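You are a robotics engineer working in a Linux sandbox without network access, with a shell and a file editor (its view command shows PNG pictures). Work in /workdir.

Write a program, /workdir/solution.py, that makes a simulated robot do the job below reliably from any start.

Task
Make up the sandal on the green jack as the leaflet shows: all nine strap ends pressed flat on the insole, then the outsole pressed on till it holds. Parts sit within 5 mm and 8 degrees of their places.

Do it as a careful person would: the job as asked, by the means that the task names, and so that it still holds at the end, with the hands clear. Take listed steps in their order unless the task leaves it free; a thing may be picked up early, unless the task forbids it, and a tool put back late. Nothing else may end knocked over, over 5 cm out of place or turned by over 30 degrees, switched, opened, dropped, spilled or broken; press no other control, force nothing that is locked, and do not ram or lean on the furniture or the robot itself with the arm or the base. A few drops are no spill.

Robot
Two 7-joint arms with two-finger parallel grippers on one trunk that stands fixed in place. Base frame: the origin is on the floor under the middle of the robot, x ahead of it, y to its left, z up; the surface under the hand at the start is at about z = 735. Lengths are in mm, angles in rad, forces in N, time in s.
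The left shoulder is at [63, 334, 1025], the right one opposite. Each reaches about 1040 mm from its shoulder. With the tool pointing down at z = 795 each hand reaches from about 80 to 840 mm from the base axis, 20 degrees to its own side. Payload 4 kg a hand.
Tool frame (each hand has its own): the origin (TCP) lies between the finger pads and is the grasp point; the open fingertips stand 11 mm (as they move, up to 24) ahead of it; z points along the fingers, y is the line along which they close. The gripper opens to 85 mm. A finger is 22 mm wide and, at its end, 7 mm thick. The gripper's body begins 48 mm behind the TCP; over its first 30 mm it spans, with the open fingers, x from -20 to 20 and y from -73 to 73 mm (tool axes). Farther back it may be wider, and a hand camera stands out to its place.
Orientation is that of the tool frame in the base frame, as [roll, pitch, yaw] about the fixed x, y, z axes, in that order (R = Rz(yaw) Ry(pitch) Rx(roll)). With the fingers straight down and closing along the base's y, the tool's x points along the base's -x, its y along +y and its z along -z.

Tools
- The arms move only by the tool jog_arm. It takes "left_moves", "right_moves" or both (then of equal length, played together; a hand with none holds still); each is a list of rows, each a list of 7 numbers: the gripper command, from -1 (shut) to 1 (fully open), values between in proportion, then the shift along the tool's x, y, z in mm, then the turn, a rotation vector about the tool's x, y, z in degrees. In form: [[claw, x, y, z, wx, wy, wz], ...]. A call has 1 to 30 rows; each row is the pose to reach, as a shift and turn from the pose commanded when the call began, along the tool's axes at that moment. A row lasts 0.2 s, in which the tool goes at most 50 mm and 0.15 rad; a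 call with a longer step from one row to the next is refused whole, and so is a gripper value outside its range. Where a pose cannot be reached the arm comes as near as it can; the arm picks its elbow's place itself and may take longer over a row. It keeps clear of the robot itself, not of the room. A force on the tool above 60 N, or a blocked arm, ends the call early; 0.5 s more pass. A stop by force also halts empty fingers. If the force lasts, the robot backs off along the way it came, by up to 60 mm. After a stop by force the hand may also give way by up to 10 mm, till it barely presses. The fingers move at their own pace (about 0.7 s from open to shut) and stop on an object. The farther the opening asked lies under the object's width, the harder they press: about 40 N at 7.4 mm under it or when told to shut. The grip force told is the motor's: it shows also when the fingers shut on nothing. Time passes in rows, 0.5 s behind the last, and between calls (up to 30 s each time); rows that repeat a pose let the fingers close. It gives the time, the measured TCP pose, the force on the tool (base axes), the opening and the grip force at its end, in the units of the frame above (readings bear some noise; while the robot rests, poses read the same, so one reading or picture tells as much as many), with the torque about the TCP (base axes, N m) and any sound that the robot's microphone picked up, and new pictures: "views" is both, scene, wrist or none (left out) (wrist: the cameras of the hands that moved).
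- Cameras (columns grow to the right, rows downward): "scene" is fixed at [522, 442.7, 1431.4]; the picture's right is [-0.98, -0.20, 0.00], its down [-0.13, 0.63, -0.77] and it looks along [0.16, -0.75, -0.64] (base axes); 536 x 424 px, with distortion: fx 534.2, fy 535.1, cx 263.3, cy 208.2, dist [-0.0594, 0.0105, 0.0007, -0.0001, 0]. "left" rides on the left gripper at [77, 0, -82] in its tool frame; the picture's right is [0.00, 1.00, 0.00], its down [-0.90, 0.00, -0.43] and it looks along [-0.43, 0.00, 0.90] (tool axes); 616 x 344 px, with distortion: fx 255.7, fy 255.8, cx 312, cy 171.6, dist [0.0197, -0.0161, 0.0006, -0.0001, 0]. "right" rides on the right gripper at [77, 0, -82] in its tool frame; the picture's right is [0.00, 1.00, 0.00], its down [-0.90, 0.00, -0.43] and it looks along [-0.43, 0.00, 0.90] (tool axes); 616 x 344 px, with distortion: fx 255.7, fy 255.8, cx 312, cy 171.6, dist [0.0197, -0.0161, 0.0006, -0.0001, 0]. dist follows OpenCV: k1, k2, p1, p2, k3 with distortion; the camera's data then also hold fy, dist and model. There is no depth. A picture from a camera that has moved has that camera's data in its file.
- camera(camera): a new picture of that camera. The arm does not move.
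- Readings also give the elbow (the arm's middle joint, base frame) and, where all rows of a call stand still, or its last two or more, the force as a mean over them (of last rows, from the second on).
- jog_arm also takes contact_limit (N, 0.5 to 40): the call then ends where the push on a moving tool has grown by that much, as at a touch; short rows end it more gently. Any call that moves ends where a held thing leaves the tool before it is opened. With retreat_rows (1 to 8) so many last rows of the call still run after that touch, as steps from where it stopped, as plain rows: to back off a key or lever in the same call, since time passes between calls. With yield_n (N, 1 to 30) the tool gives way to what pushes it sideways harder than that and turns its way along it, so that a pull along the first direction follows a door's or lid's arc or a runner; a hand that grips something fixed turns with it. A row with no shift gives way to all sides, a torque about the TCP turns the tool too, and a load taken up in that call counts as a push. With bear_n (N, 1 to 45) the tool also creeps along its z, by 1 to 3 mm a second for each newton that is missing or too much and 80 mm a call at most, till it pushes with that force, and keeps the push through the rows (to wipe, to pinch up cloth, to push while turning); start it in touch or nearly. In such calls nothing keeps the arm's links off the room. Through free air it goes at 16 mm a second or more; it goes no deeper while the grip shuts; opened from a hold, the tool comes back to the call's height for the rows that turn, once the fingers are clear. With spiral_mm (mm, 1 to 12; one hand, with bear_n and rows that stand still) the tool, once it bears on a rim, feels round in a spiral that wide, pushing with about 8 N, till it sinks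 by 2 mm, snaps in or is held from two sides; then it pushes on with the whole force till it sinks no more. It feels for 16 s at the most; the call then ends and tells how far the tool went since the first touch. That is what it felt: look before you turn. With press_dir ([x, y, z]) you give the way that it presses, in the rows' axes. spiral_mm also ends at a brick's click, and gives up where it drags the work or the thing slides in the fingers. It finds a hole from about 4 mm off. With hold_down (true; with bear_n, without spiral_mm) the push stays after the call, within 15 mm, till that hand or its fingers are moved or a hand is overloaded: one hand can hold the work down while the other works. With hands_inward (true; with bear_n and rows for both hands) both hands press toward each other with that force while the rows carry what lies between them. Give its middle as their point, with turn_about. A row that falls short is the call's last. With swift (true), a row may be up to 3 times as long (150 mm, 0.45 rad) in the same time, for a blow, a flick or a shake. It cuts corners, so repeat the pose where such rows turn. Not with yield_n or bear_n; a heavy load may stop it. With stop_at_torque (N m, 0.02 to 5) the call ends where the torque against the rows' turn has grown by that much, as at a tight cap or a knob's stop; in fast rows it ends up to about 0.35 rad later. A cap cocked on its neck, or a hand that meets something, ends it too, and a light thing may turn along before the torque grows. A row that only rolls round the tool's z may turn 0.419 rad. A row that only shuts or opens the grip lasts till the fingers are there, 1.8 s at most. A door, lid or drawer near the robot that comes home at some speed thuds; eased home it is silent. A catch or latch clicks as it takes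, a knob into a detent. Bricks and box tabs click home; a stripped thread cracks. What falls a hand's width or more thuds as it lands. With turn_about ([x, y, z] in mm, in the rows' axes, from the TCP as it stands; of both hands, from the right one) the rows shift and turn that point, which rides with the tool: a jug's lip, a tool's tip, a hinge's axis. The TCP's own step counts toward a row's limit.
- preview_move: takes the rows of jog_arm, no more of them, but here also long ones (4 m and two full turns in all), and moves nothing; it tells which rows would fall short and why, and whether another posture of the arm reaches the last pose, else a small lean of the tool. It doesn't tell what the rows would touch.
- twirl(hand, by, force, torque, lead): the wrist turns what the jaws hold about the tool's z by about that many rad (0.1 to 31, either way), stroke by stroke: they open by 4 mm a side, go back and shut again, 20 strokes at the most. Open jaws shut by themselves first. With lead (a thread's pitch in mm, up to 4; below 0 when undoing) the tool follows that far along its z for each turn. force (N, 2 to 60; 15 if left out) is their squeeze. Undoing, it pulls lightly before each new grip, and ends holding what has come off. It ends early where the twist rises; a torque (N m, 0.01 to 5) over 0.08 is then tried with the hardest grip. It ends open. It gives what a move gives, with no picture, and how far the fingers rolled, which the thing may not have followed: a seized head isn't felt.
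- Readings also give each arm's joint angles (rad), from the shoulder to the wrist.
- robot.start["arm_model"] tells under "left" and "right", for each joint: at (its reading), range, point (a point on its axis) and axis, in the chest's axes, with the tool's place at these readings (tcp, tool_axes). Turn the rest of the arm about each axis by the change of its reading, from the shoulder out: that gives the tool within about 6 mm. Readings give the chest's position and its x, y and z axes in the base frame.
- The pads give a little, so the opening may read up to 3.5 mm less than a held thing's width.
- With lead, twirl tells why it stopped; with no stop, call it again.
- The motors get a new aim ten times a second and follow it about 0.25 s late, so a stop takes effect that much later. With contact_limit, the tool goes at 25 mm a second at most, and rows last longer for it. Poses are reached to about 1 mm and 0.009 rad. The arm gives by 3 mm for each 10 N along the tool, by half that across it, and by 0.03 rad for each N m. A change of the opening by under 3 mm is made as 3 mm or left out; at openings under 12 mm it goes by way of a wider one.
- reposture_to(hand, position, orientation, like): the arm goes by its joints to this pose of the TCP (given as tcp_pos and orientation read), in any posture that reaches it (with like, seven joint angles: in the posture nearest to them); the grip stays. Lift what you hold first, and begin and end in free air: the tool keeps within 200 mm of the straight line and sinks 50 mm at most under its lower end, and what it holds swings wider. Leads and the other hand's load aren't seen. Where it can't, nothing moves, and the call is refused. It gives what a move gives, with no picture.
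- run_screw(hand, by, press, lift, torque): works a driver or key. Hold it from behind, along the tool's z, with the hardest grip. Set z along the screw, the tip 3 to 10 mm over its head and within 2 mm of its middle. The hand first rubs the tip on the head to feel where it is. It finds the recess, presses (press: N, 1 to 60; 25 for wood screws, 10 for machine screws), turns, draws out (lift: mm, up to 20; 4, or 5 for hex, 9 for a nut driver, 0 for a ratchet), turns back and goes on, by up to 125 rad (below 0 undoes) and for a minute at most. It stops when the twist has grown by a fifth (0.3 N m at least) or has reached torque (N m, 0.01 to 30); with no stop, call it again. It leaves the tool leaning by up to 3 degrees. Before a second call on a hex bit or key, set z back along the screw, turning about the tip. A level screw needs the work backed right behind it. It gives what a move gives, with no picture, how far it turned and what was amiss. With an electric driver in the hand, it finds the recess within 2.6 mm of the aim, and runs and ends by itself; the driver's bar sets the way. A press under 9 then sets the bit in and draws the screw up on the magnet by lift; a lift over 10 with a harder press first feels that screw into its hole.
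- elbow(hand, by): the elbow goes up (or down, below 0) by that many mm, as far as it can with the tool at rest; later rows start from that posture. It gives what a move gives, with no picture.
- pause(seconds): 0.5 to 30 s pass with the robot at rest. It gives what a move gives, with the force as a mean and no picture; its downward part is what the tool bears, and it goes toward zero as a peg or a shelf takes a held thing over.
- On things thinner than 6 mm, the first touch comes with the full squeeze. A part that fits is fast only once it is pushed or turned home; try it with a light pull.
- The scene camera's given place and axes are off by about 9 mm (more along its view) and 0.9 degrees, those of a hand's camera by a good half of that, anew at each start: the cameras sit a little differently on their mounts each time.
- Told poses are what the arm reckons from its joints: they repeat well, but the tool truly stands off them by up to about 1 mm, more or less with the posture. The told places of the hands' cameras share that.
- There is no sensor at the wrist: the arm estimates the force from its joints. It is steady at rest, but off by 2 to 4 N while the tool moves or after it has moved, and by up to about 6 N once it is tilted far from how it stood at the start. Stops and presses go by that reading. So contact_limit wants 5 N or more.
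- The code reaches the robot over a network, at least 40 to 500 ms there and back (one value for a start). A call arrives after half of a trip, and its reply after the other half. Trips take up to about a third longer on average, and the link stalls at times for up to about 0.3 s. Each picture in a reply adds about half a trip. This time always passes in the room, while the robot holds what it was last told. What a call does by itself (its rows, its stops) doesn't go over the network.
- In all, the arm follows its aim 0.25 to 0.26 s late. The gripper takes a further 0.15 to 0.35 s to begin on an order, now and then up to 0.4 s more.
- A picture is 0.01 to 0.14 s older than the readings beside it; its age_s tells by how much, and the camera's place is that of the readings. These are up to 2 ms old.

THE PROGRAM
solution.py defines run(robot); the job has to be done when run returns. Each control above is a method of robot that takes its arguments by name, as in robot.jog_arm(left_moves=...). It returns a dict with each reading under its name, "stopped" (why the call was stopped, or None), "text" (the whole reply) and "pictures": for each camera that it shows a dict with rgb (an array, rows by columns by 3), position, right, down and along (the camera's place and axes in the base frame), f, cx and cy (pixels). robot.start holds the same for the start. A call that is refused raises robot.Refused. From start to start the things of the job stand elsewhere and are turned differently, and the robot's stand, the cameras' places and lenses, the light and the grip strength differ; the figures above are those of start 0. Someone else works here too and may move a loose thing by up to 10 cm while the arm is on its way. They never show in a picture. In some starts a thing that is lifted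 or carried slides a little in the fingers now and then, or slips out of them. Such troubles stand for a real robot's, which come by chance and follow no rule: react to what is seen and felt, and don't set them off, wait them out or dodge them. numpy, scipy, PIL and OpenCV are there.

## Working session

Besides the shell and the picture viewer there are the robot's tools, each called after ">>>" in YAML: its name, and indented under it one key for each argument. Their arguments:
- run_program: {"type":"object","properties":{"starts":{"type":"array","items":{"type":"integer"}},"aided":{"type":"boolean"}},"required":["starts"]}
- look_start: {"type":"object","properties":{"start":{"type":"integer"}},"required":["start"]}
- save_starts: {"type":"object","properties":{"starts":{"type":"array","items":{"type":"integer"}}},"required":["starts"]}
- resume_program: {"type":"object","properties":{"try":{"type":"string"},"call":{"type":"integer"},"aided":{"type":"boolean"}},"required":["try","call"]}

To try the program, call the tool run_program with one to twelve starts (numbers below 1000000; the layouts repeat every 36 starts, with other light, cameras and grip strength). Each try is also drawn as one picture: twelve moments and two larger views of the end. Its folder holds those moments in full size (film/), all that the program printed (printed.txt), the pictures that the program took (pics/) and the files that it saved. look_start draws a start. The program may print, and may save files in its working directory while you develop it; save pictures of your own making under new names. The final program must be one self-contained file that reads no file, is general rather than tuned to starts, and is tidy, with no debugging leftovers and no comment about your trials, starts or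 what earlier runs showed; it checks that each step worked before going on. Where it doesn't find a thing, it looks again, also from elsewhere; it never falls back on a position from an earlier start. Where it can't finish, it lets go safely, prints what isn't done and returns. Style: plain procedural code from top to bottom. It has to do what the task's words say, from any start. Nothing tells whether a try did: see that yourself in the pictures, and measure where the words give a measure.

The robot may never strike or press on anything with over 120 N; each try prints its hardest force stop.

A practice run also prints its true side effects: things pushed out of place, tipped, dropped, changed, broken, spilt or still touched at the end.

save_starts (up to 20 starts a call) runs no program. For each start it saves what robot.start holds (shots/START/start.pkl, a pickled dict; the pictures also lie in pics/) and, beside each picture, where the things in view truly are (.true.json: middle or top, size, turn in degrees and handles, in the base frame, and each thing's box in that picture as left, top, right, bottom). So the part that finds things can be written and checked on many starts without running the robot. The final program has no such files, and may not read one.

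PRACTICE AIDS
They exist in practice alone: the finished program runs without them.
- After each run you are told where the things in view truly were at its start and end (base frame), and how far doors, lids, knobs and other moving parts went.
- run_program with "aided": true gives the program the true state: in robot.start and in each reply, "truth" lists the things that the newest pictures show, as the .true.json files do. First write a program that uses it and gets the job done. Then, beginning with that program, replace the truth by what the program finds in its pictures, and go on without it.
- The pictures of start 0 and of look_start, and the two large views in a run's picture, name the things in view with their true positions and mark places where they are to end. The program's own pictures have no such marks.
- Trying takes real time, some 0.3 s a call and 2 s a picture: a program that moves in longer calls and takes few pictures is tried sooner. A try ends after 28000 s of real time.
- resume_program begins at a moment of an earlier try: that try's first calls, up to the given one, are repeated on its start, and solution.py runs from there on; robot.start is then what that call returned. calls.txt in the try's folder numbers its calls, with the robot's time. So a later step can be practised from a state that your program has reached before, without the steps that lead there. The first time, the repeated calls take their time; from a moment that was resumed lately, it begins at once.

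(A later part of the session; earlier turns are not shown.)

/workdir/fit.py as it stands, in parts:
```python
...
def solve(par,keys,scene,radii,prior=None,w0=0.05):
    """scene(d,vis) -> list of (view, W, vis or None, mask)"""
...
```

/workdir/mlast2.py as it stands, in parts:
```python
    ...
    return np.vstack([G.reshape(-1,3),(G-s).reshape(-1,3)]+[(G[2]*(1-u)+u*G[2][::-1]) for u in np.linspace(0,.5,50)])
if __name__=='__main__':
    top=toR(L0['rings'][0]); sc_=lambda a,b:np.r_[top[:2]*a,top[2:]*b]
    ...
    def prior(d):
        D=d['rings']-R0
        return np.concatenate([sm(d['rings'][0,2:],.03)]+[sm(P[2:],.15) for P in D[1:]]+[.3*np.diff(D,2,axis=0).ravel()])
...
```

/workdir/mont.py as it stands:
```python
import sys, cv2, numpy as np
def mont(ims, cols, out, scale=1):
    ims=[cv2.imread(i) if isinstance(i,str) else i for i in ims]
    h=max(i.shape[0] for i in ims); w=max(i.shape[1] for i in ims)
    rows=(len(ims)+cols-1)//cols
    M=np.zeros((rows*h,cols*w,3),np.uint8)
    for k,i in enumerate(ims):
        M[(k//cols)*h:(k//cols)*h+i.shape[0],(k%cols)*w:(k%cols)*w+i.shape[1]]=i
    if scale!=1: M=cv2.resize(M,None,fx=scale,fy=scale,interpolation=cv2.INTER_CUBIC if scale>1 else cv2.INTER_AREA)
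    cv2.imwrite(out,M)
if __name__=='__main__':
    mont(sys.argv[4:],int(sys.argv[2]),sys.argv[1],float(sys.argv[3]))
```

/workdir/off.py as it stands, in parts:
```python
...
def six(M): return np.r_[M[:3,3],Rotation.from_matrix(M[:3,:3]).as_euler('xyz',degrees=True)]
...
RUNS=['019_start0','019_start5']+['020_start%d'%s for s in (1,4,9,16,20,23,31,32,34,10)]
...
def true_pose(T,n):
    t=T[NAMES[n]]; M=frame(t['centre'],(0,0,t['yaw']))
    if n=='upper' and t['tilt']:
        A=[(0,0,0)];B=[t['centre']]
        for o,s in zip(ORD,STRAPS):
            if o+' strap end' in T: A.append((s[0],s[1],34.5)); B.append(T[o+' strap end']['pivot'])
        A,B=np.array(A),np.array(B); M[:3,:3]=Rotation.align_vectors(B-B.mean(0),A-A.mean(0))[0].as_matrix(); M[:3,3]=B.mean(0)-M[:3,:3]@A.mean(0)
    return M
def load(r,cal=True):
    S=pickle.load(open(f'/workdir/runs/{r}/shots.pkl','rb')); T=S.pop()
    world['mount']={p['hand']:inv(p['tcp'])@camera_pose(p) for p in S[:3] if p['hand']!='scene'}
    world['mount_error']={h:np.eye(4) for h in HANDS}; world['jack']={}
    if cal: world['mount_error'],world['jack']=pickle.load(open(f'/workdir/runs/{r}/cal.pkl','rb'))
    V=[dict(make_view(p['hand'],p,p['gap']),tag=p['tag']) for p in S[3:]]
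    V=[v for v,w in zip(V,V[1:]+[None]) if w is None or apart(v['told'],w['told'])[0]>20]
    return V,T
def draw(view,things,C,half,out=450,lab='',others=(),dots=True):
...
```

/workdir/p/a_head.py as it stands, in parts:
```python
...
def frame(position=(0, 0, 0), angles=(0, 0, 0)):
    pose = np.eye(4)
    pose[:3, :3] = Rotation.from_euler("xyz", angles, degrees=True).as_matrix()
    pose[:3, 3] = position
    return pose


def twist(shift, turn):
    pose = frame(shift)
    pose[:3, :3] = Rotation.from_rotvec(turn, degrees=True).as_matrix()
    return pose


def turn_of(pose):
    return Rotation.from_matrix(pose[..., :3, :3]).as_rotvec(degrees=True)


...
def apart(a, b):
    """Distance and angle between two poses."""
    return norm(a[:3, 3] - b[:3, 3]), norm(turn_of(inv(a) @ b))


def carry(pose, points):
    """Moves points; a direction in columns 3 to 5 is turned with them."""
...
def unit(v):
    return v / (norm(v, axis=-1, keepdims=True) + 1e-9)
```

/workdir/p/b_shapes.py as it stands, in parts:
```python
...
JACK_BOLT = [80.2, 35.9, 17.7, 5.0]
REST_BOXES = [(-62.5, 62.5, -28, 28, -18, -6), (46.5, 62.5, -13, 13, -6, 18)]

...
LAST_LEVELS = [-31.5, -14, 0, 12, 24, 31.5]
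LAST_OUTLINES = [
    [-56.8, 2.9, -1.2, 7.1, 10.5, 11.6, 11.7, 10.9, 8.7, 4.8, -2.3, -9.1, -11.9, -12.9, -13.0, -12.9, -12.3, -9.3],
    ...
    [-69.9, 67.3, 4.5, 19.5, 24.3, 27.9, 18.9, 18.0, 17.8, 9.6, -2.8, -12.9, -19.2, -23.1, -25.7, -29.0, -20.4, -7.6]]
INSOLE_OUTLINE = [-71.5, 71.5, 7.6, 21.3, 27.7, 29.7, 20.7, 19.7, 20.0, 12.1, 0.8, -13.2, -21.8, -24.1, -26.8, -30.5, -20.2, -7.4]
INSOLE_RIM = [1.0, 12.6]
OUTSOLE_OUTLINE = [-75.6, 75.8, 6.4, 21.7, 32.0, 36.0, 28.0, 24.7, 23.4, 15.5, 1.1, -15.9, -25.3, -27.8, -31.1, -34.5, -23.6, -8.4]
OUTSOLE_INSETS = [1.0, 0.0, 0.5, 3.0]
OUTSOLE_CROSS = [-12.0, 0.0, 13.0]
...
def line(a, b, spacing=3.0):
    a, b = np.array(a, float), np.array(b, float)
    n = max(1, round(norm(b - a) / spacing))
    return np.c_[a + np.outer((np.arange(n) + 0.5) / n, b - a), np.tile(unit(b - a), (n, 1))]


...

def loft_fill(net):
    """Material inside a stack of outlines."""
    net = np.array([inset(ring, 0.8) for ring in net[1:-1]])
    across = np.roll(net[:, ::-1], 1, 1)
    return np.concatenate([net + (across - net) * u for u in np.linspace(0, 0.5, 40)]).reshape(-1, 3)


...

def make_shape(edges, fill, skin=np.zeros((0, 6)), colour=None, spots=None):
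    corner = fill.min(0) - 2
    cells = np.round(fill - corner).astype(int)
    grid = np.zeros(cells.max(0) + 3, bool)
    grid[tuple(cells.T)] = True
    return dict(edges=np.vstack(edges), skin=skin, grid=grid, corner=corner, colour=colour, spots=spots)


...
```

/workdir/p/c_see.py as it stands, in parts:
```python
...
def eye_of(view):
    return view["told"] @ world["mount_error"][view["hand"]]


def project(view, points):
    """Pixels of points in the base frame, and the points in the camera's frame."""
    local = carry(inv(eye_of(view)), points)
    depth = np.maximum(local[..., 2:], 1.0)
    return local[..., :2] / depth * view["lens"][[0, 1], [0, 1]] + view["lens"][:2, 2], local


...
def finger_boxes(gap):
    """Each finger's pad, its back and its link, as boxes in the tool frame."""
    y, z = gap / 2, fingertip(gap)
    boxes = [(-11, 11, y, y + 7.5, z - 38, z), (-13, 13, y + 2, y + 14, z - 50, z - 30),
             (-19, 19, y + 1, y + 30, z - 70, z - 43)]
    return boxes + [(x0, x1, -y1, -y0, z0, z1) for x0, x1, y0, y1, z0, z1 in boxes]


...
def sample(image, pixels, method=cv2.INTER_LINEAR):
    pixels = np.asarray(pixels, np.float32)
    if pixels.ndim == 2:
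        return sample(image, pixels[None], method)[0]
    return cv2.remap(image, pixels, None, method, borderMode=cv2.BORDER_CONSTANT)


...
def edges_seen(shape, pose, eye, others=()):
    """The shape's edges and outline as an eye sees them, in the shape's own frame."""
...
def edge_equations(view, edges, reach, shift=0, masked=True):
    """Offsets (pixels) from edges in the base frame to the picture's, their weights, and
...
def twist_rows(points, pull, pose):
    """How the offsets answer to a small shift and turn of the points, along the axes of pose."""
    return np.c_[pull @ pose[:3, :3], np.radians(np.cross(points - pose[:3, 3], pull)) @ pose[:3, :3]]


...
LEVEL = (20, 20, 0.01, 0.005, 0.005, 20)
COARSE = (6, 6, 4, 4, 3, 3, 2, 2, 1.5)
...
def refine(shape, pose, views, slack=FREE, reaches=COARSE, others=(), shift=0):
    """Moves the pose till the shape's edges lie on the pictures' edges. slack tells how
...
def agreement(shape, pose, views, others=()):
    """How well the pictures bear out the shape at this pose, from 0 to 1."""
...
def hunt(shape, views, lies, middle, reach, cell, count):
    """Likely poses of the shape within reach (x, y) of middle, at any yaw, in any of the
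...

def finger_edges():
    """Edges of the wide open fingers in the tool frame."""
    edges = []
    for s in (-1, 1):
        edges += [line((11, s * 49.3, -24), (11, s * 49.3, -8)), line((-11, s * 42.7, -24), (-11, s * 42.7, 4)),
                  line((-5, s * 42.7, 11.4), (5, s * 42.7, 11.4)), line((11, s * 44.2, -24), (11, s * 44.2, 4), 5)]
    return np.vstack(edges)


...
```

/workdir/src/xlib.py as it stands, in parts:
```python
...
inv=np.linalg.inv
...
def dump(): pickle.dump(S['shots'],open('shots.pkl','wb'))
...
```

View /workdir/v/a.png

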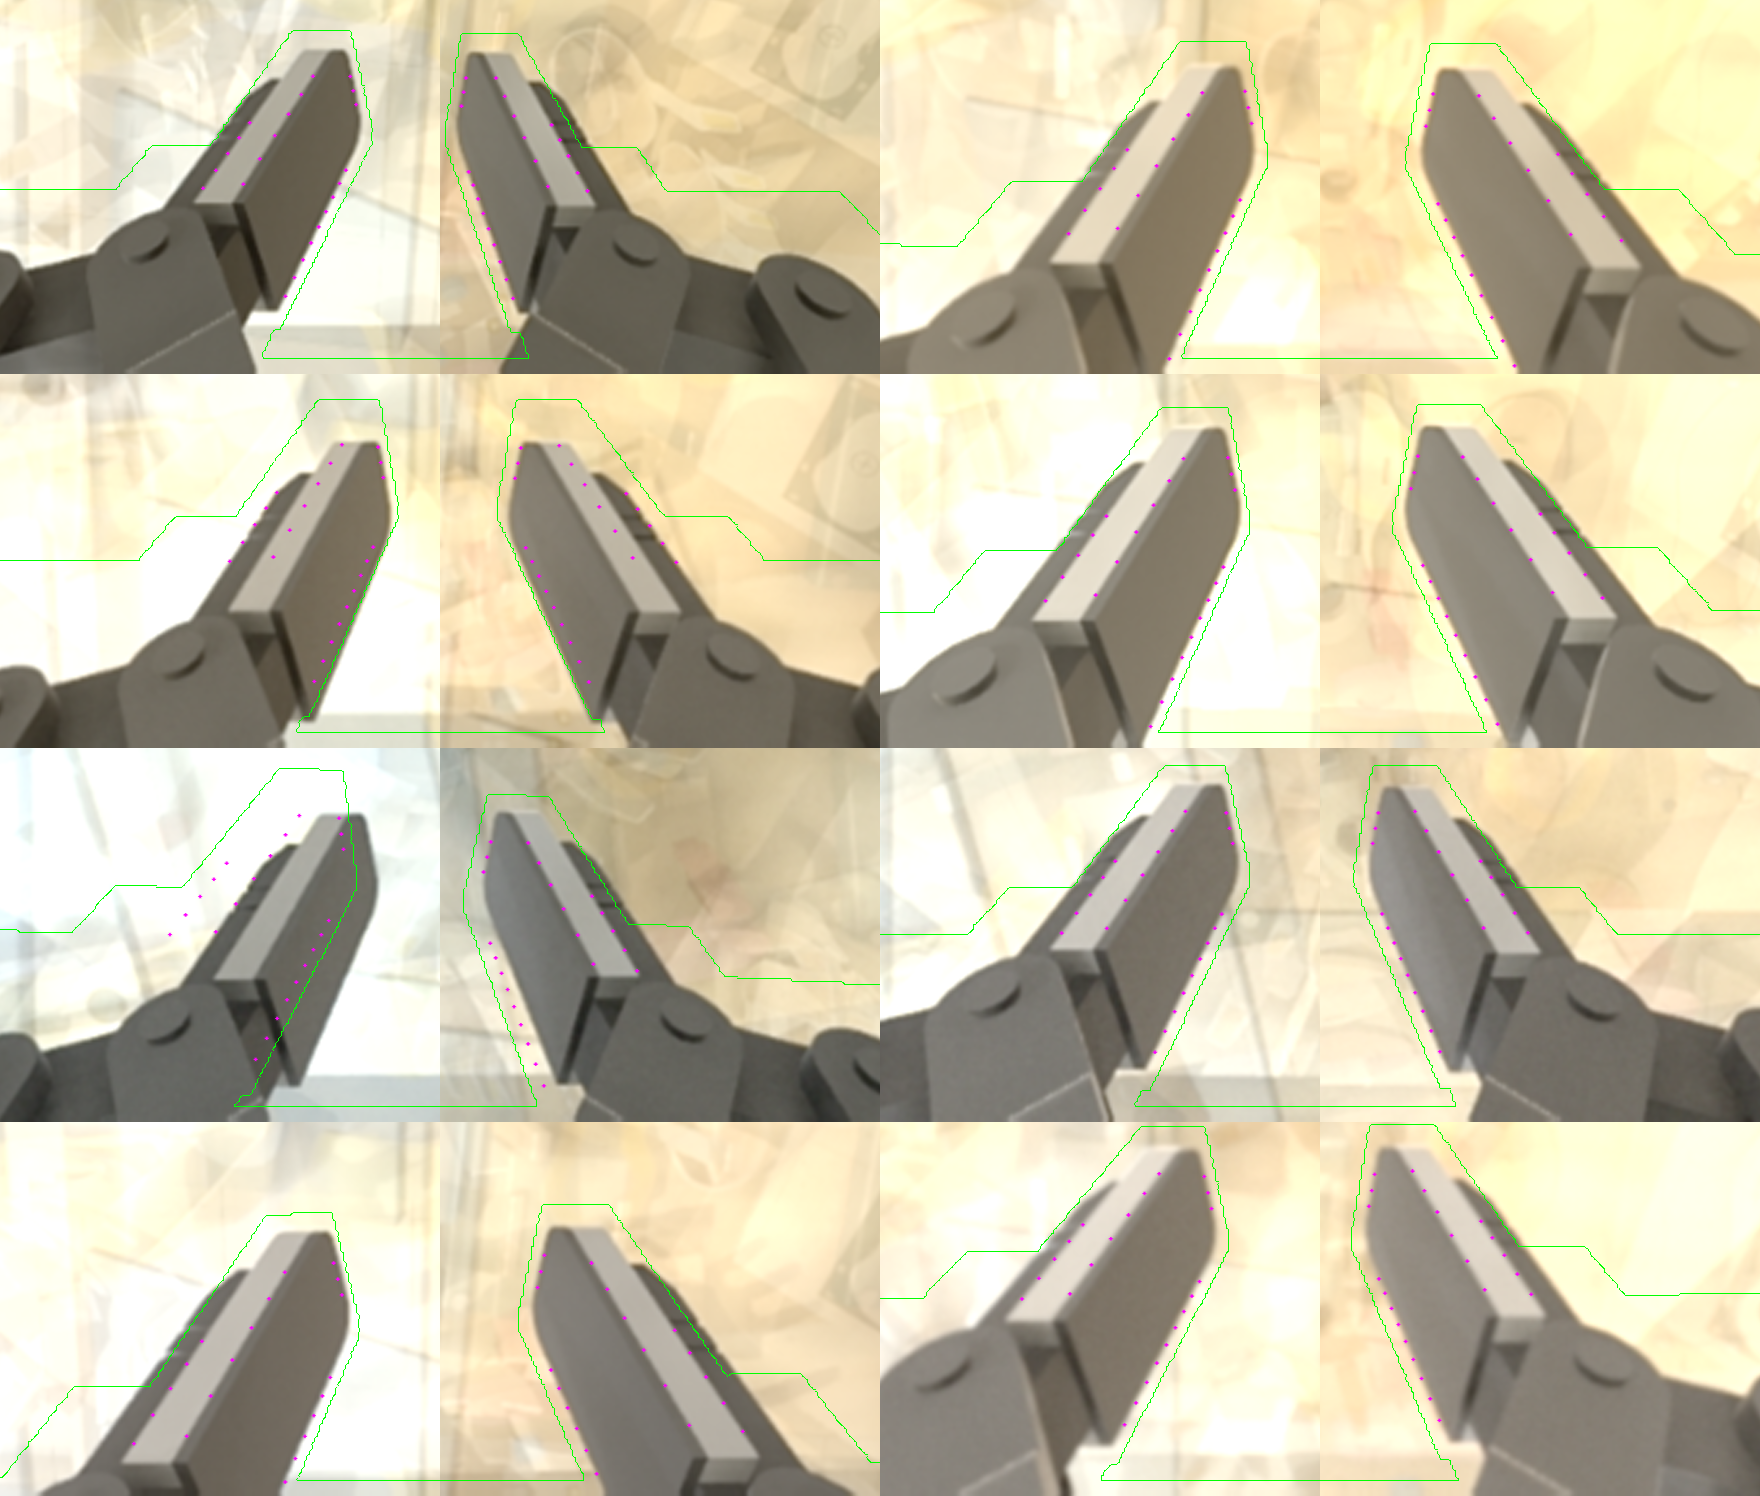

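```bash
cd /workdir && python - <<'E'
s=open('p/c_see.py').read()
a=s.index('def finger_edges')
s=s[:a]+'''def finger_edges(side):
    """Edges of one wide open finger in the tool frame."""
    return np.vstack([line(np.multiply(a, (1, side, 1)), np.multiply(b, (1, side, 1)), 1.5) for a, b in FINGER_LINES])


def calibrate(hand, jack, views, blended):
    """Fits the jack's pose and the way the hand's camera sits on its mount, from views of
    the jack and from a blend of many views, in which only the hand's own fingers are sharp."""
    shape, gone = world["shapes"]["jack"], np.zeros(12)
    world["mount_error"][hand] = np.eye(4)
    for reach, shift in [(4, 20), (4, 14), (4, 8), (3, 0), (3, 0), (2, 0), (2, 0), (1.5, 0), (1.5, 0)]:
        stiffness = np.diag(1 / np.square([*LEVEL, 3, 3, 6, *[0.02 if shift > 10 else 0.3] * 3]))
        left, right = stiffness.copy(), -stiffness @ gone
        sets = [(view, carry(jack, edges_seen(shape, jack, eye_of(view)[:3, 3])), True) for view in views]
        sets += [(blended, carry(blended["tool"], finger_edges(side)), False) for side in (-1, 1)]
        for view, edges, on_jack in sets:
            shown, offset, weight, pull = edge_equations(view, edges, reach, shift, on_jack)
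            points = edges[shown, :3]
            rows = np.c_[twist_rows(points, pull, jack) * on_jack, -twist_rows(points, pull, eye_of(view))]
            left += rows.T * weight @ rows
            right += rows.T * weight @ offset
        step = np.linalg.solve(left, right)
        gone += step
        jack = jack @ twist(step[:3], step[3:6])
        world["mount_error"][hand] = twist(gone[6:9], gone[9:])
    return jack


'''
s=s.replace("(-13, 13, y + 2, y + 14, z - 50, z - 30),","(-8, 8, y + 2, y + 12, z - 45, z - 4),").replace("(-19, 19, y + 1, y + 30, z - 70, z - 43)]","(-14, 14, y + 1, y + 30, z - 70, z - 39)]")
open('p/c_see.py','w').write(s)
s=open('p/b_shapes.py').read()
s=s.replace("REST_BOXES =","""FINGER_LINES = [
    [(-10.5, 42.7, -22), (-10.5, 42.7, 4)], [(-6, 42.7, 11.4), (6, 42.7, 11.4)],
    [(11, 44.2, -24), (11, 44.2, 8)], [(11, 49.3, -24), (11, 49.3, -8)],
    [(11, 45, -26), (11, 48.5, -26)], [(11, 43.5, 11.4), (11, 48, 11.4)]]
REST_BOXES =""",1)
open('p/b_shapes.py','w').write(s)
E
cat > calall.py <<'E'
from off import *
FL=np.array(FINGER_LINES,float); res=[]
for r in RUNS:
    V,T=load(r,False); sh=world['shapes']['jack']
    sv=[v for v in V if v['tag']=='survey']
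    J=pickle.load(open(f'runs/{r}/cal.pkl','rb'))[1]['right']@frame((4,-3,0),(0,0,3)); J=refine(sh,J,sv,LEVEL,COARSE,shift=8); s=r
    for h in HANDS:
        vs=[v for v in V if v['tag']=='jack' and v['hand']==h]; al=[v for v in V if v['hand']==h and v['tag'] in('jack','survey')]
        B=dict(al[0],tone=np.mean([v['tone'] for v in al],0)); B.pop('field',None)
        world['jack'][h]=calibrate(h,J,vs,B); s+=f" {six(world['jack'][h])[[0,1,5]]} {six(world['mount_error'][h])} {agreement(sh,world['jack'][h],vs):.2f}"
        row=[]
        for a,b in FL:
            for side in (-1,1):
                e=carry(B['tool'],line(a*(1,side,1),b*(1,side,1),.4)); shown,o,w,pull=edge_equations(B,e,2,0,False)
                pl=pull@B['tool'][:3,:3]*(1,side,1)
                row.append((pl*(o*w)[:,None]).sum(0)/((pl**2).sum(1)*w).sum() if w.sum()>1 else np.full(3,np.nan))
        res.append(row)
    print(s)
    pickle.dump((world['mount_error'],world['jack']),open(f'runs/{r}/cal.pkl','wb'))
np.set_printoptions(precision=2)
res=np.array(res).reshape(-1,len(FL),2,3); print(np.c_[np.nanmedian(res,0).reshape(-1,6),np.nanstd(res,0).reshape(-1,6)])
E
export OMP_NUM_THREADS=1 OPENBLAS_NUM_THREADS=1; time python calall.py
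```

```text
019_start0 [ 653.3 -213.3   -6.2] [ 6.3 -1.8 -8.3 -0.   0.1 -0.1] 0.70 [ 653.1 -212.6   -6. ] [-0.5 -0.7  8.3  0.2 -0.6 -0.1] 0.64
019_start5 [ 605.8 -204.7   -3.4] [-1.8 -3.  -3.9  0.   0.   0.1] 0.67 [ 607.6 -204.5   -3.3] [ 0.1  0.6  8.8 -0.2  0.2  0.1] 0.65
020_start1 [ 620.5 -122.9    1.9] [ 0.3  1.6  8.  -0.3  0.1 -0.2] 0.67 [ 619.8 -122.8    2.3] [ 0.6 -3.5 -3.3  0.6 -0.1  0.2] 0.64
020_start4 [ 664.  -122.9    1.1] [ 0.8 -2.   4.1  0.  -0.   0.1] 0.65 [ 664.2 -122.9    1.4] [-2.6 -0.3  8.2 -0.2 -0.5  0. ] 0.55
020_start9 [ 617.5 -213.9   10.5] [ 1.9 -4.5 -6.3 -0.5  0.1  0.1] 0.67 [ 616.5 -214.6   10.2] [ 3.6  1.9  0.4 -0.1  0.1 -0. ] 0.65
020_start16 [612.1 -64.5   7.5] [ 3.3 -3.   6.8 -0.3  0.   0.3] 0.71 [612.  -64.2   7.1] [ 1.6 -0.5 -0.8 -0.2  0.3  0. ] 0.54
020_start20 [ 635.4 -305.8   -8.7] [ 5.8  3.4  4.7  0.3 -0.5 -0.5] 0.65 [ 635.7 -306.3   -8.6] [ 2.8  0.3  9.7 -0.6 -0.3 -0.4] 0.62
020_start23 [ 658.2 -148.1    8.9] [-3.6  1.2  8.5 -0.1  0.1  0.2] 0.67 [ 658.2 -147.6    9. ] [ 6.8 -1.5  1.2 -0.5 -0.4 -0.1] 0.66
020_start31 [ 626.5 -206.3   -3.7] [ 0.6 -6.8 12.7 -0.4 -0.2  0.6] 0.66 [ 625.9 -205.8   -3.8] [ 5.3  4.6  4.5 -0.2  0.3  0.2] 0.57
020_start32 [746.1  54.3  30.5] [-0.6 -4.9  1.9 -0.4  0.1  0.2] 0.63 [748.   54.7  30.5] [-0.9 -0.5 15.5 -0.4  0.3  0.2] 0.56
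020_start34 [ 659.3 -239.    -8.6] [ 1.5  3.6  2.1 -0.4 -0.2 -0.1] 0.59 [ 659.2 -239.3   -8.8] [-2.1  2.8  2.  -0.6  0.1 -0.1] 0.59
020_start10 [ 622.8 -157.5    3.6] [-5.7 -0.3 -4.4 -0.1  0.2 -0.3] 0.68 [ 622.7 -157.8    3.9] [-2.  -1.3 -7.  -0.2 -0.4 -0.2] 0.61
[[-0.03 -0.07 -0.   -0.07 -0.14 -0.    0.02  0.05  0.    0.03  0.06  0.  ]
 [-0.   -0.22  0.11  0.   -0.22  0.1   0.    0.24  0.12  0.    0.17  0.08]
 [-0.02 -0.03 -0.   -0.01 -0.01  0.    0.02  0.02  0.    0.02  0.02  0.  ]
 [ 0.03  0.04  0.    0.04  0.05  0.    0.02  0.02  0.    0.04  0.05  0.  ]
 [ 0.15  0.    0.18  0.2  -0.    0.24  0.14  0.    0.16  0.11  0.    0.13]
 [-0.11 -0.   -0.08  0.07  0.    0.05  0.14  0.    0.1   0.2   0.    0.15]]
real	0m16.251s
user	0m16.429s
sys	0m0.753s
```

```bash
cd /workdir && python - <<'E'
s=open('p/b_shapes.py').read()
s=s.replace("""    [(-10.5, 42.7, -22), (-10.5, 42.7, 4)], [(-6, 42.7, 11.4), (6, 42.7, 11.4)],""","""    [(-10.5, 42.6, -22), (-10.5, 42.6, 4)], [(-6, 42.5, 11.5), (6, 42.5, 11.5)],""").replace("[(11, 45, -26), (11, 48.5, -26)]","[(11, 45, -25.7), (11, 48.5, -25.7)]")
open('p/b_shapes.py','w').write(s)
E
cat > t.py <<'E'
from off import *
Z=dict(last=786.5,insole=749,outsole=742,rest=753); ims=[]
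for r in RUNS:
    V,T=load(r); sv=[v for v in V if v['tag']=='survey']
    for n in Z:
        sh=world['shapes'][n]; t=time.time(); P=true_pose(T,n)
        C=hunt(sh,sv,[frame((0,0,Z[n]))],(660,-100),(320,420),3,8)
        C=[refine(sh,c,sv,LEVEL,FINE) for c in C]; sc=np.array([agreement(sh,c,sv) for c in C]); k=sc.argmax()
        good=np.array([apart(c,P)[0]<6 and apart(c,P)[1]<6 for c in C])
        s=f"{r[4:]} {n} rank {k} {six(inv(P)@C[k])[[0,1,5]]} {sc[k]:.2f} next {max(sc[~good],default=0):.2f} {time.time()-t:.1f}s"
        cv=[v for v in V if v['tag']==n]
        if cv: F=refine(sh,C[k],cv,FREE,FINE); s+=f"  close {six(inv(P)@F)} {agreement(sh,F,cv):.2f}"
        print(s)
E
export OMP_NUM_THREADS=1 OPENBLAS_NUM_THREADS=1; time python t.py | sort -k2,2 -s
```

```text
start0 insole rank 0 [ 1.5  0.1 -0.5] 0.76 next 0.40 0.5s  close [ 0.7  0.3  0.9  1.2 -0.2 -0.5] 0.76
start5 insole rank 0 [-0.2  0.6  0.7] 0.55 next 0.31 0.8s  close [ 0.5  1.5  0.6 -1.1  0.6 -0.1] 0.76
start1 insole rank 0 [-0.1 -1.9 -0.6] 0.61 next 0.31 0.5s  close [ 0.2 -1.1  0.1 -1.   0.1 -0.6] 0.73
start4 insole rank 0 [ 0.4 -0.6 -0.1] 0.67 next 0.42 0.5s  close [ 1.6  0.4  1.1 -1.5  0.5  0.1] 0.71
start9 insole rank 0 [-0.4 -0.5 -0.1] 0.71 next 0.44 0.6s  close [ 0.1 -0.4  0.7 -1.5 -0.1 -0.3] 0.82
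start16 insole rank 0 [ 0.6  0.2 -0.9] 0.71 next 0.45 0.6s  close [ 1.1  0.2  0.3 -2.6  1.4 -1. ] 0.71
start20 insole rank 0 [-0.1 -1.2 -0.6] 0.69 next 0.41 0.5s  close [ 0.4  0.2 -0.3  0.6  0.1 -0.5] 0.74
start23 insole rank 0 [-0.1  0.3 -0.7] 0.78 next 0.44 0.5s  close [-0.   1.   1.  -1.5  0.5 -0.6] 0.82
start31 insole rank 0 [-0.2 -0.2 -0.8] 0.77 next 0.45 0.5s  close [ 0.1  0.   0.3 -1.   0.6 -0.6] 0.78
start32 insole rank 0 [ 141.7 -132.8  -69.7] 0.07 next 0.07 0.5s  close [ 141.  -131.7    0.1   -0.8    2.3  -67.2] 0.05
start34 insole rank 0 [-0.8  0.6 -0.1] 0.65 next 0.43 0.5s  close [ 0.2  1.2 -0.5 -0.4 -0.7 -0.2] 0.71
start10 insole rank 0 [-0.4 -0.3  0.2] 0.70 next 0.39 0.5s  close [ 0.3  0.5  1.1 -1.   0.2  0.3] 0.76
start0 last rank 0 [0.5 0.3 0.4] 0.49 next 0.28 1.3s  close [ 1.2  0.2  0.6 -0.5 -0.2 -0.5] 0.60
start5 last rank 0 [ 1.5  2.3 -1. ] 0.50 next 0.29 1.3s  close [ 2.1  1.5 -0.4 -0.9 -0.1 -0.9] 0.63
start1 last rank 0 [ 0.7  2.5 -1.1] 0.54 next 0.34 1.3s  close [ 0.4  1.   0.  -1.2  0.1 -0.4] 0.59
start4 last rank 0 [ 1.   1.4 -0.9] 0.54 next 0.27 1.3s  close [ 1.4  1.1  0.7  0.3 -0.4 -0.9] 0.55
start9 last rank 0 [0.4 1.2 0.2] 0.54 next 0.33 1.3s  close [ 0.9  0.4  0.2 -1.2  0.3 -0.2] 0.64
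start16 last rank 0 [ 3.   1.3 -1. ] 0.51 next 0.28 1.3s  close [ 3.  -0.3 -0.  -1.3 -0.8 -0.8] 0.51
start20 last rank 0 [ 0.3  2.6 -0.7] 0.47 next 0.27 1.2s  close [ 1.3  0.9 -0.7 -0.1  0.6 -0. ] 0.63
start23 last rank 0 [ 1.4  1.7 -0.8] 0.59 next 0.22 1.2s  close [ 1.5  0.9  0.1 -0.3  0.9 -0.5] 0.56
start31 last rank 0 [0.1 1.8 1.2] 0.50 next 0.28 1.3s  close [-0.2  0.6  0.2 -1.2  0.3  0.1] 0.57
start32 last rank 0 [1.8 1.3 0.5] 0.52 next 0.30 1.3s  close [ 1.7  0.5 -0.2 -0.9  0.3  0. ] 0.65
start34 last rank 0 [3.3 2.5 2.3] 0.44 next 0.25 1.3s  close [ 2.5  1.3 -0.8 -0.4 -0.8  0.3] 0.58
start10 last rank 0 [2.7 1.5 0.7] 0.49 next 0.28 1.3s  close [ 2.8  0.9  0.2 -1.7 -0.6 -0.1] 0.54
start0 outsole rank 0 [-0.8  1.6  0.2] 0.65 next 0.46 0.6s  close [-0.2  1.1  0.7  3.6 -0.1  0.2] 0.61
start5 outsole rank 0 [-0.4 -0.8 -1.2] 0.59 next 0.35 0.6s  close [-0.2 -0.7 -0.3 14.5  2.1 -1. ] 0.61
start1 outsole rank 0 [ 0.1 -0.7  0.3] 0.69 next 0.42 0.5s  close [ 1.1  0.3 -0.2  2.6  0.3 -0. ] 0.70
start4 outsole rank 0 [-0.9  1.9 -0.4] 0.60 next 0.47 0.6s  close [-1.   0.5  1.5  6.9 -1.1 -0.1] 0.60
start9 outsole rank 0 [-0.4  1.2 -0.2] 0.73 next 0.42 0.6s  close [ -0.7   1.6   1.  -10.7  -0.7  -0.1] 0.74
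start16 outsole rank 0 [ 0.1  1.3 -0.6] 0.69 next 0.11 0.5s  close [  0.3   2.    0.9 -10.1  -1.1  -0.4] 0.74
start20 outsole rank 1 [ 0.   0.4 -0.5] 0.49 next 0.27 0.5s  close [ 0.6  0.6  1.  10.6  1.  -0.1] 0.59
start23 outsole rank 0 [-0.4  1.7 -0.2] 0.74 next 0.38 0.5s  close [ 0.   2.   1.2 -9.5 -0.8 -0.2] 0.76
start31 outsole rank 0 [ 1.7  1.3 -0.1] 0.65 next 0.43 0.5s  close [ 1.5  0.8  0.7  5.8  0.1 -0.1] 0.54
start32 outsole rank 0 [0.5 1.6 0.2] 0.57 next 0.37 0.5s  close [  0.3   1.9   1.3 -13.1  -0.6   0.1] 0.72
start34 outsole rank 0 [-0.4  1.4 -0.1] 0.63 next 0.34 0.5s  close [  0.5   1.7   1.3 -11.5  -0.2  -0. ] 0.76
start10 outsole rank 0 [ 1.2  0.7 -0.6] 0.61 next 0.44 0.6s  close [ 1.1  0.1 -0.1  8.2  0.7 -0.9] 0.56
start0 rest rank 4 [166.6 -92.7 -80.7] 0.35 next 0.35 0.8s
start5 rest rank 1 [-2.   0.6 -0.1] 0.44 next 0.30 0.8s
start1 rest rank 0 [ -1.8  -0.6 179.6] 0.46 next 0.46 0.8s
start4 rest rank 3 [ 170.  -142.4  -90. ] 0.36 next 0.36 0.8s
start9 rest rank 7 [-25.7 257.9 -83.1] 0.32 next 0.32 0.7s
start16 rest rank 1 [  1.1  -1.3 179.3] 0.50 next 0.50 0.7s
start20 rest rank 0 [-1.9  0.6 -0.2] 0.54 next 0.40 0.8s
start23 rest rank 1 [ -0.   -1.5 177.8] 0.39 next 0.39 0.7s
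start31 rest rank 0 [ 193.2 -309.   -92.9] 0.25 next 0.25 0.7s
start32 rest rank 7 [ 227.2 -364.2   39.2] 0.32 next 0.32 0.8s
start34 rest rank 2 [ 113.6 -231.7  -90.6] 0.24 next 0.24 0.7s
start10 rest rank 4 [  0.6   0.2 179.9] 0.41 next 0.41 0.8s
real	0m42.693s
user	0m42.977s
sys	0m0.626s
```

```bash
cd /workdir && cat > t.py <<'E'
from off import *
ims=[]; sh=world['shapes']['last']
for r in ('020_start16','020_start10','020_start31'):
    V,T=load(r); cv=[v for v in V if v['tag']=='last']; P=true_pose(T,'last'); F=refine(sh,P@frame((1.3,1,0)),cv,LEVEL,COARSE); print(six(inv(P)@F))
    ims+=[draw(cv[0],[(sh,F)],P[:3,3]+[0,0,25],80,480,dots=False)]+[draw(v,[(sh,F)],P[:3,3]+[0,0,25],80,480) for v in cv]
mont(ims,4,'v/a.png',.9)
E
export OMP_NUM_THREADS=1 OPENBLAS_NUM_THREADS=1; time python t.py
```

```text
[ 2.9  0.2  0.  -0.  -0.  -0.7]
[ 2.7  1.7  0.  -0.  -0.  -0.4]
[-0.3  1.1  0.  -0.  -0.  -0.2]
real	0m1.449s
user	0m1.440s
sys	0m0.253s
```

View /workdir/v/a.png

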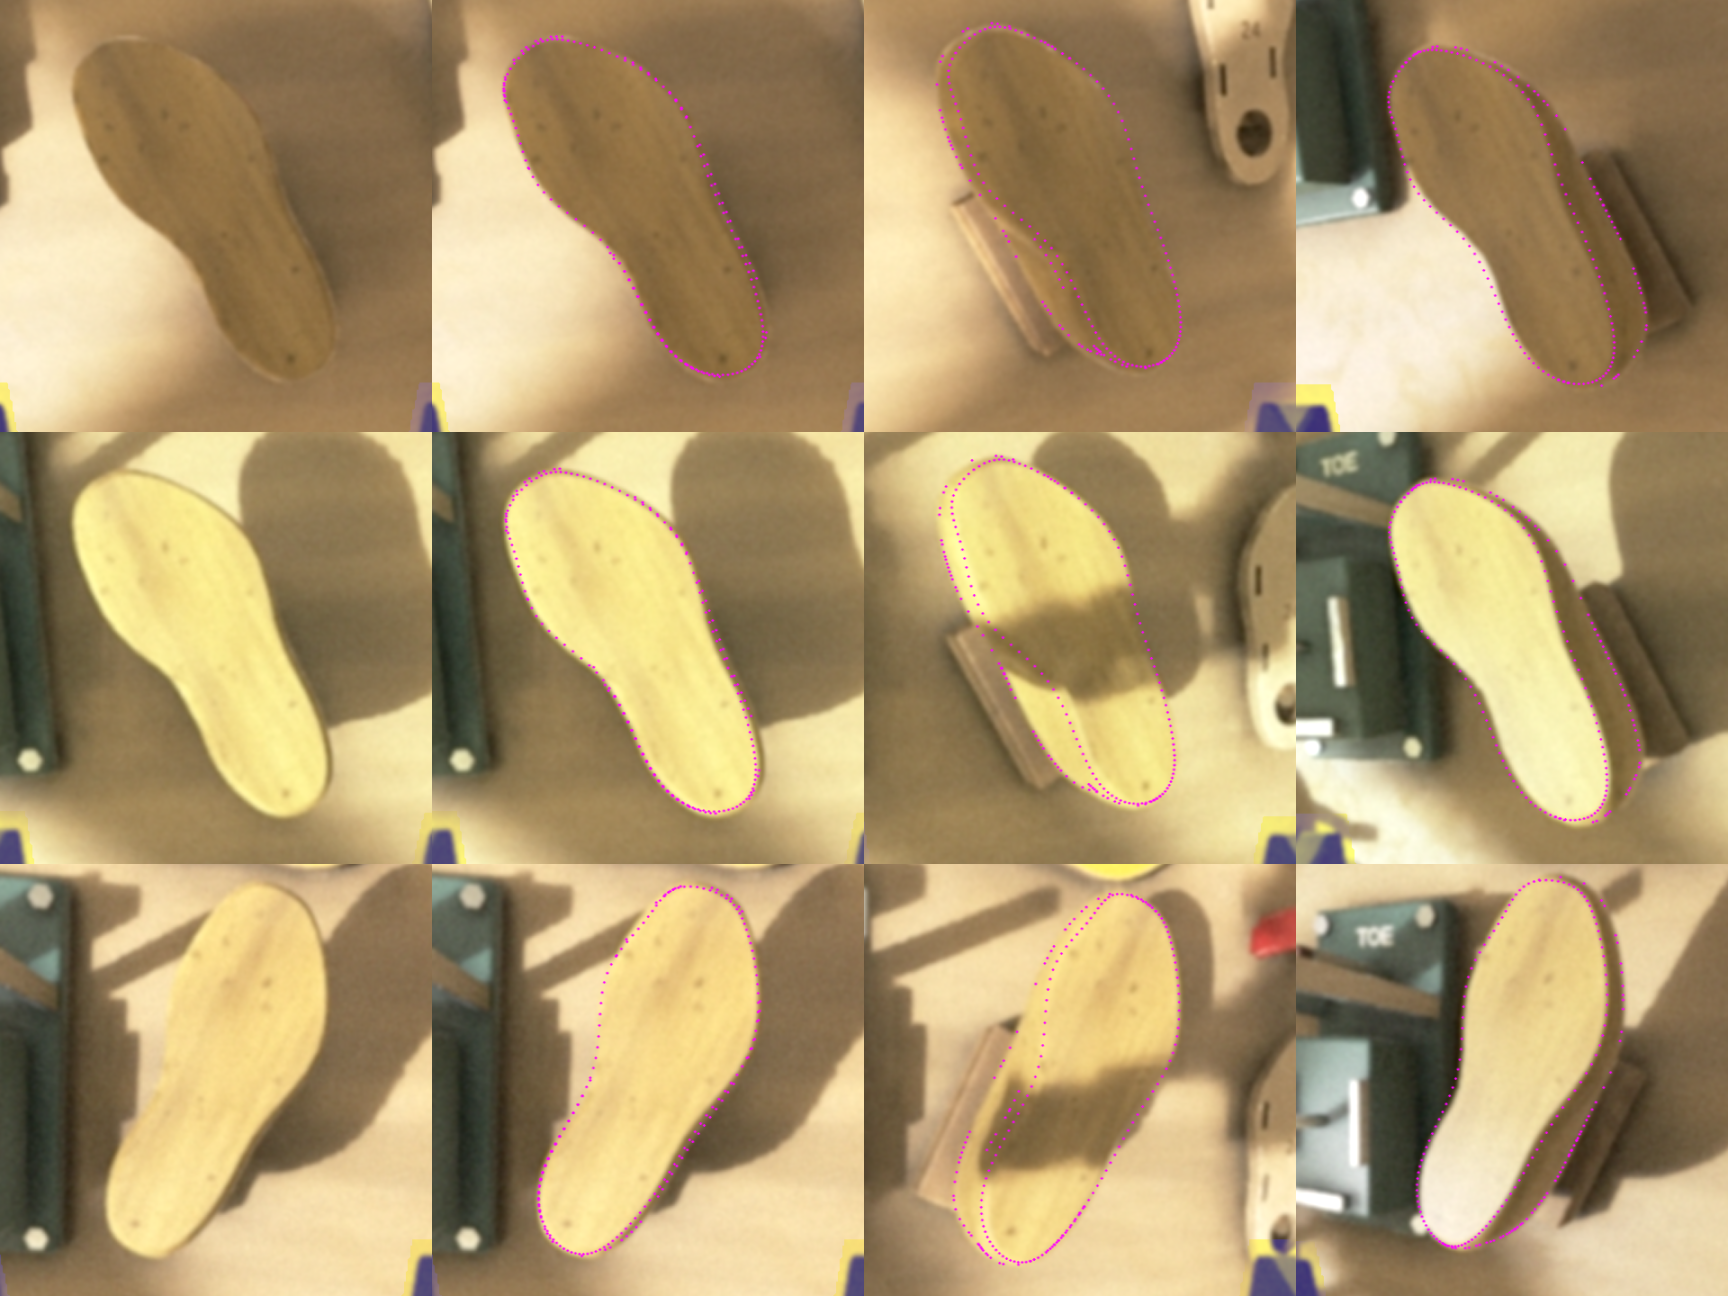

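```bash
cd /workdir && cat > t.py <<'E'
from off import *
ims=[]; sh=world['shapes']['last']; acc=[]
gx,gy=np.meshgrid(np.arange(-80,80,.25),np.arange(36,-36,-.25))
for r in RUNS:
    V,T=load(r); cv=[v for v in V if v['tag']=='last']; P=true_pose(T,'last'); F=refine(sh,P@frame((1.3,1,0)),cv,LEVEL,COARSE)
    I=np.mean([sample(v['tone'],project(v,carry(F,np.dstack([gx,gy,gx*0+31.5])))[0],cv2.INTER_CUBIC).mean(2) for v in cv],0)
    D=cv2.GaussianBlur(I,(0,0),2.5)/cv2.GaussianBlur(I,(0,0),9)-1; acc.append(D); s=''
    for x,y in ((-63,-2),(38,2)):
        m=(abs(gx-x)<4)&(abs(gy-y)<5); k=np.where(m,D,9).argmin(); s+=f' {gx.flat[k]:.1f} {gy.flat[k]:.1f} |'
    print(r,six(inv(P)@F)[[0,1,5]],s)
    ims.append(np.clip(128+D*2500,0,255).astype(np.uint8)[...,None].repeat(3,2))
ims=ims[:5]+[np.clip(128+np.mean(acc,0)*3500,0,255).astype(np.uint8)[...,None].repeat(3,2)]
mont(ims,2,'v/a.png',.9)
E
export OMP_NUM_THREADS=1 OPENBLAS_NUM_THREADS=1; time python t.py
```

```text
019_start0 [ 1.3  0.4 -0.4]  -61.2 2.0 | 37.8 -2.5 |
019_start5 [ 2.4  1.8 -0.9]  -61.2 1.5 | 37.8 -2.5 |
020_start1 [ 0.5  1.3 -0.4]  -61.8 2.0 | 37.0 -2.5 |
020_start4 [ 1.7  1.  -0.7]  -62.0 1.0 | 37.2 -2.8 |
020_start9 [ 0.9  0.9 -0.2]  -61.0 1.8 | 37.8 -2.5 |
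020_start16 [ 2.9  0.2 -0.7]  -62.2 2.8 | 37.0 -2.5 |
020_start20 [1.3 0.9 0. ]  -61.5 2.2 | 37.5 -2.5 |
020_start23 [ 1.6  1.  -0.6]  -61.2 1.8 | 37.5 -2.5 |
020_start31 [-0.3  1.1 -0.2]  -60.8 1.8 | 38.2 -2.0 |
020_start32 [ 1.6  0.8 -0. ]  -61.2 2.0 | 37.8 -2.5 |
020_start34 [ 1.8  1.6 -0.1]  -61.5 1.8 | 37.2 -2.5 |
020_start10 [ 2.7  1.7 -0.4]  -62.0 1.0 | 37.0 -2.8 |
real	0m3.136s
user	0m3.501s
sys	0m0.503s
```

View /workdir/v/a.png

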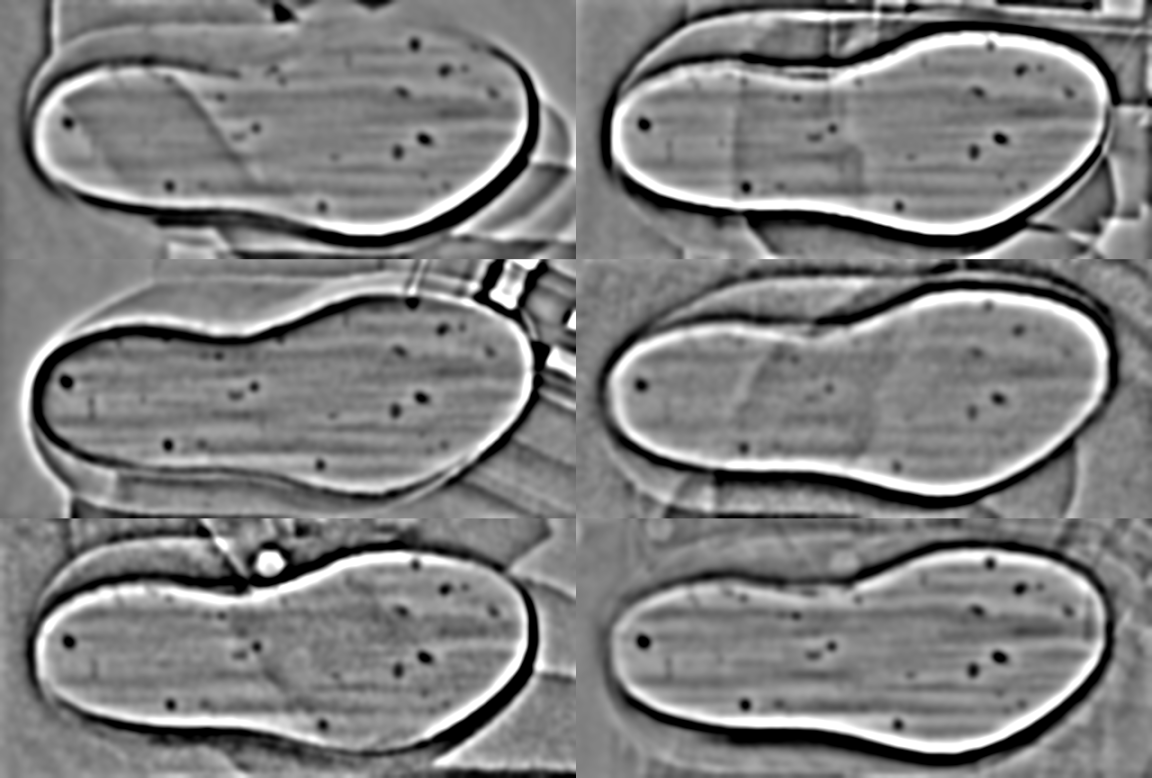

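```bash
cd /workdir && cat > refit.py <<'E'
import off
from off import *
def refit(name,keys,data,reaches,prior,slack=LEVEL,sig=3.):
    """data: list of dict(views, pose, truth, mount)"""
    G=off.__dict__; builder=G[name+'_shape']; shp=[np.shape(G[k]) for k in keys]
    def put(x):
        i=0
        for k,s in zip(keys,shp): n=int(np.prod(s)); G[k]=x[i:i+n].reshape(s).tolist(); i+=n
    x=np.concatenate([np.ravel(G[k]) for k in keys]).astype(float); x0=x.copy()
    def light(x):
        put(x); a,b=G['loft_fill'],G['make_shape']; G['loft_fill']=lambda n:0; G['make_shape']=lambda e,f,s=np.zeros((0,6)),*k,**kk:np.vstack(e+[s])[:,:3]
        try: return builder()
        finally: G['loft_fill'],G['make_shape']=a,b
    for reach in reaches:
        P0=light(x); D=np.stack([(light(x+.01*e)-P0)/.01 for e in np.eye(len(x))],-1); put(x); sh=builder()
        nd=len(data); n=len(x); H=np.zeros((n+6*nd,)*2); g=np.zeros(n+6*nd); tot=[]
        from scipy.spatial import cKDTree
        tree=cKDTree(P0)
        for j,d in enumerate(data):
            world['mount_error'],world['jack']=d['cal']; idx=np.r_[np.arange(n),n+6*j+np.arange(6)]
            for v in d['views']:
                e=edges_seen(sh,d['pose'],eye_of(v)[:3,3]); I=tree.query(e[:,:3])[1]; W=carry(d['pose'],e)
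                shown,o,w,pull=edge_equations(v,W,reach)
                rows=np.c_[np.einsum('ni,nik->nk',pull@d['pose'][:3,:3],D[I[shown]]),twist_rows(W[shown,:3],pull,d['pose'])]
                H[np.ix_(idx,idx)]+=rows.T*w@rows; g[idx]+=rows.T*w@o; tot.append((o*o*w).sum()/(w.sum()+1e-9))
            E=inv(d['truth'])@d['pose']; k=1/np.square(slack); i=idx[-6:]; H[i,i]+=k; g[i]-=k*np.r_[E[:3,3],turn_of(E)]
        r0=prior(x,x0); Jp=np.stack([(prior(x+.01*e,x0)-r0)/.01 for e in np.eye(n)],1); H[:n,:n]+=Jp.T@Jp+np.eye(n)/sig**2; g[:n]-=Jp.T@r0+(x-x0)/sig**2
        s=np.linalg.solve(H,g); x=x+s[:n]
        for j,d in enumerate(data): d['pose']=d['pose']@twist(s[n+6*j:][:3],s[n+6*j:][3:6])
        print(reach,np.sqrt(np.mean(tot)).round(3),end='; ')
    put(x); world['shapes'][name]=builder()
    print(); print(np.array([six(inv(d['truth'])@d['pose'])[[0,1,5]] for d in data]).T)
    for k in keys: print(k,'=',np.round(G[k],1).tolist())
def gather(name,extra=()):
    data=[]
    for r in RUNS:
        V,T=load(r); P=true_pose(T,name); P[2,3]=dict(last=786.5,insole=749,outsole=742)[name]
        vs=[v for v in V if v['tag']==name]; vs+=[v for v in V if v['tag'] in extra and v['hand']==vs[0]['hand'] and unit(project(v,P[:3,3])[1])[2]>.72]
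        data.append(dict(views=vs,truth=P,pose=refine(world['shapes'][name],P,vs,LEVEL,COARSE),cal=(world['mount_error'],world['jack'])))
    return data
def sm(P,w): return w*(np.roll(P,2,0)-4*np.roll(P,1,0)+6*P-4*np.roll(P,-1,0)+np.roll(P,-2,0)).ravel()
SL=(.6,.6,.5,.01,.01,.3)
if __name__=='__main__':
    d=gather('insole'); refit('insole',['INSOLE_OUTLINE','INSOLE_RIM'],d,[3,2,2,1.5,1.5],lambda x,x0:np.r_[sm(x[2:18],.03),(x[1]-x[0]-143)*50],SL)
    d=gather('last',('jack',))
    def pr(x,x0):
        D=(x-x0).reshape(6,18); return np.concatenate([sm(P[2:],.3) for P in D]+[1.0*np.diff(D,1,axis=0).ravel()])
    refit('last',['LAST_OUTLINES'],d,[3,3,2,2,2,1.5,1.5],pr,SL)
    d=gather('outsole',('jack',)); refit('outsole',['OUTSOLE_OUTLINE','OUTSOLE_INSETS'],d,[4,3,3,2,2,1.5,1.5],lambda x,x0:np.r_[sm(x[2:18],.03),(x[1]-x[0]-151)*50],SL)
    ims=[]
    for j in (4,1):
        world['mount_error'],world['jack']=d[j]['cal']
        ims+=[draw(v,[(world['shapes']['outsole'],d[j]['pose'])],d[j]['pose'][:3,3],85,450) for v in d[j]['views'][:4]]
    mont(ims,4,'v/a.png')
E
export OMP_NUM_THREADS=1 OPENBLAS_NUM_THREADS=1; time python refit.py
```

```text
3 0.537; 2 0.411; 2 0.402; 1.5 0.363; 1.5 0.363; 
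[[ 0.4 -0.3 -0.4  0.9 -0.3  0.1  0.1 -0.6 -0.5  0.5  0.2 -0.2]
 [-0.   1.1 -1.5  0.  -0.7 -0.1 -0.1  0.7 -0.3 -0.   0.9  0.2]
 [-0.   0.3 -0.1  0.5  0.1 -0.5 -0.1 -0.2 -0.2 -0.4  0.2  0.6]]
INSOLE_OUTLINE = [-71.3, 71.7, 6.8, 20.9, 26.9, 29.4, 20.3, 19.9, 20.0, 12.0, 0.0, -12.7, -20.5, -23.0, -25.6, -29.7, -19.7, -7.1]
INSOLE_RIM = [0.2, 11.9]
3 0.824; 3 0.731; 2 0.566; 2 0.561; 2 0.557; 1.5 0.469; 1.5 0.466; 
[[-0.2  1.2 -0.8  0.1 -0.5  0.7 -0.2  0.5 -1.7 -0.1  0.6  0.8]
 [-0.4  0.9  0.6 -0.3  0.2 -0.3  0.1  0.3  0.5  0.2  0.8  0.6]
 [-0.1 -0.4 -0.2 -0.1  0.2 -0.7  0.2 -0.1  0.2  0.1  0.3  0.3]]
LAST_OUTLINES = [[-56.6, 3.6, -1.4, 6.6, 10.2, 11.8, 11.7, 11.1, 9.4, 5.5, -1.5, -8.3, -11.5, -12.8, -13.0, -12.8, -12.1, -9.1], [-63.7, 13.3, -0.2, 11.4, 16.3, 18.1, 18.4, 17.7, 14.5, 9.1, -0.6, -10.5, -16.2, -19.2, -20.3, -20.8, -18.5, -12.3], [-69.1, 36.5, 0.7, 14.5, 20.7, 22.3, 21.9, 21.9, 19.0, 12.4, -0.4, -13.7, -20.8, -24.1, -25.2, -25.4, -22.0, -13.8], [-72.3, 65.5, 6.3, 19.5, 26.0, 26.5, 17.4, 17.4, 19.5, 11.9, -1.0, -13.4, -21.3, -23.2, -26.4, -29.4, -21.8, -8.1], [-72.1, 72.1, 6.3, 20.6, 27.7, 29.2, 20.5, 19.9, 19.9, 11.7, -0.7, -13.1, -21.5, -23.7, -26.4, -28.7, -20.5, -8.3], [-68.8, 68.9, 5.7, 20.3, 24.7, 28.2, 19.5, 18.8, 18.5, 10.5, -1.2, -11.4, -18.7, -21.0, -23.7, -28.4, -19.7, -7.5]]
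4 0.876; 3 0.714; 3 0.683; 2 0.543; 2 0.458; 1.5 0.377; 1.5 0.376; 
[[-0.1 -1.4  0.2 -0.7 -0.5  0.3  0.1  0.4  1.2  0.4  0.   0.1]
 [ 0.4 -0.  -0.6 -0.3 -0.3  0.2  0.7  0.3  0.3  0.1 -0.  -0.4]
 [ 0.3  0.   0.2 -0.  -0.2 -0.2  0.2 -0.1  0.1  0.1  0.  -0.4]]
OUTSOLE_OUTLINE = [-75.5, 75.5, 7.6, 23.2, 30.6, 33.6, 26.2, 25.1, 23.8, 14.7, 0.7, -13.8, -23.1, -26.1, -29.0, -33.0, -21.8, -8.2]
OUTSOLE_INSETS = [9.2, 1.3, -0.1, 2.5]
real	0m20.475s
user	0m22.120s
sys	0m1.584s
```

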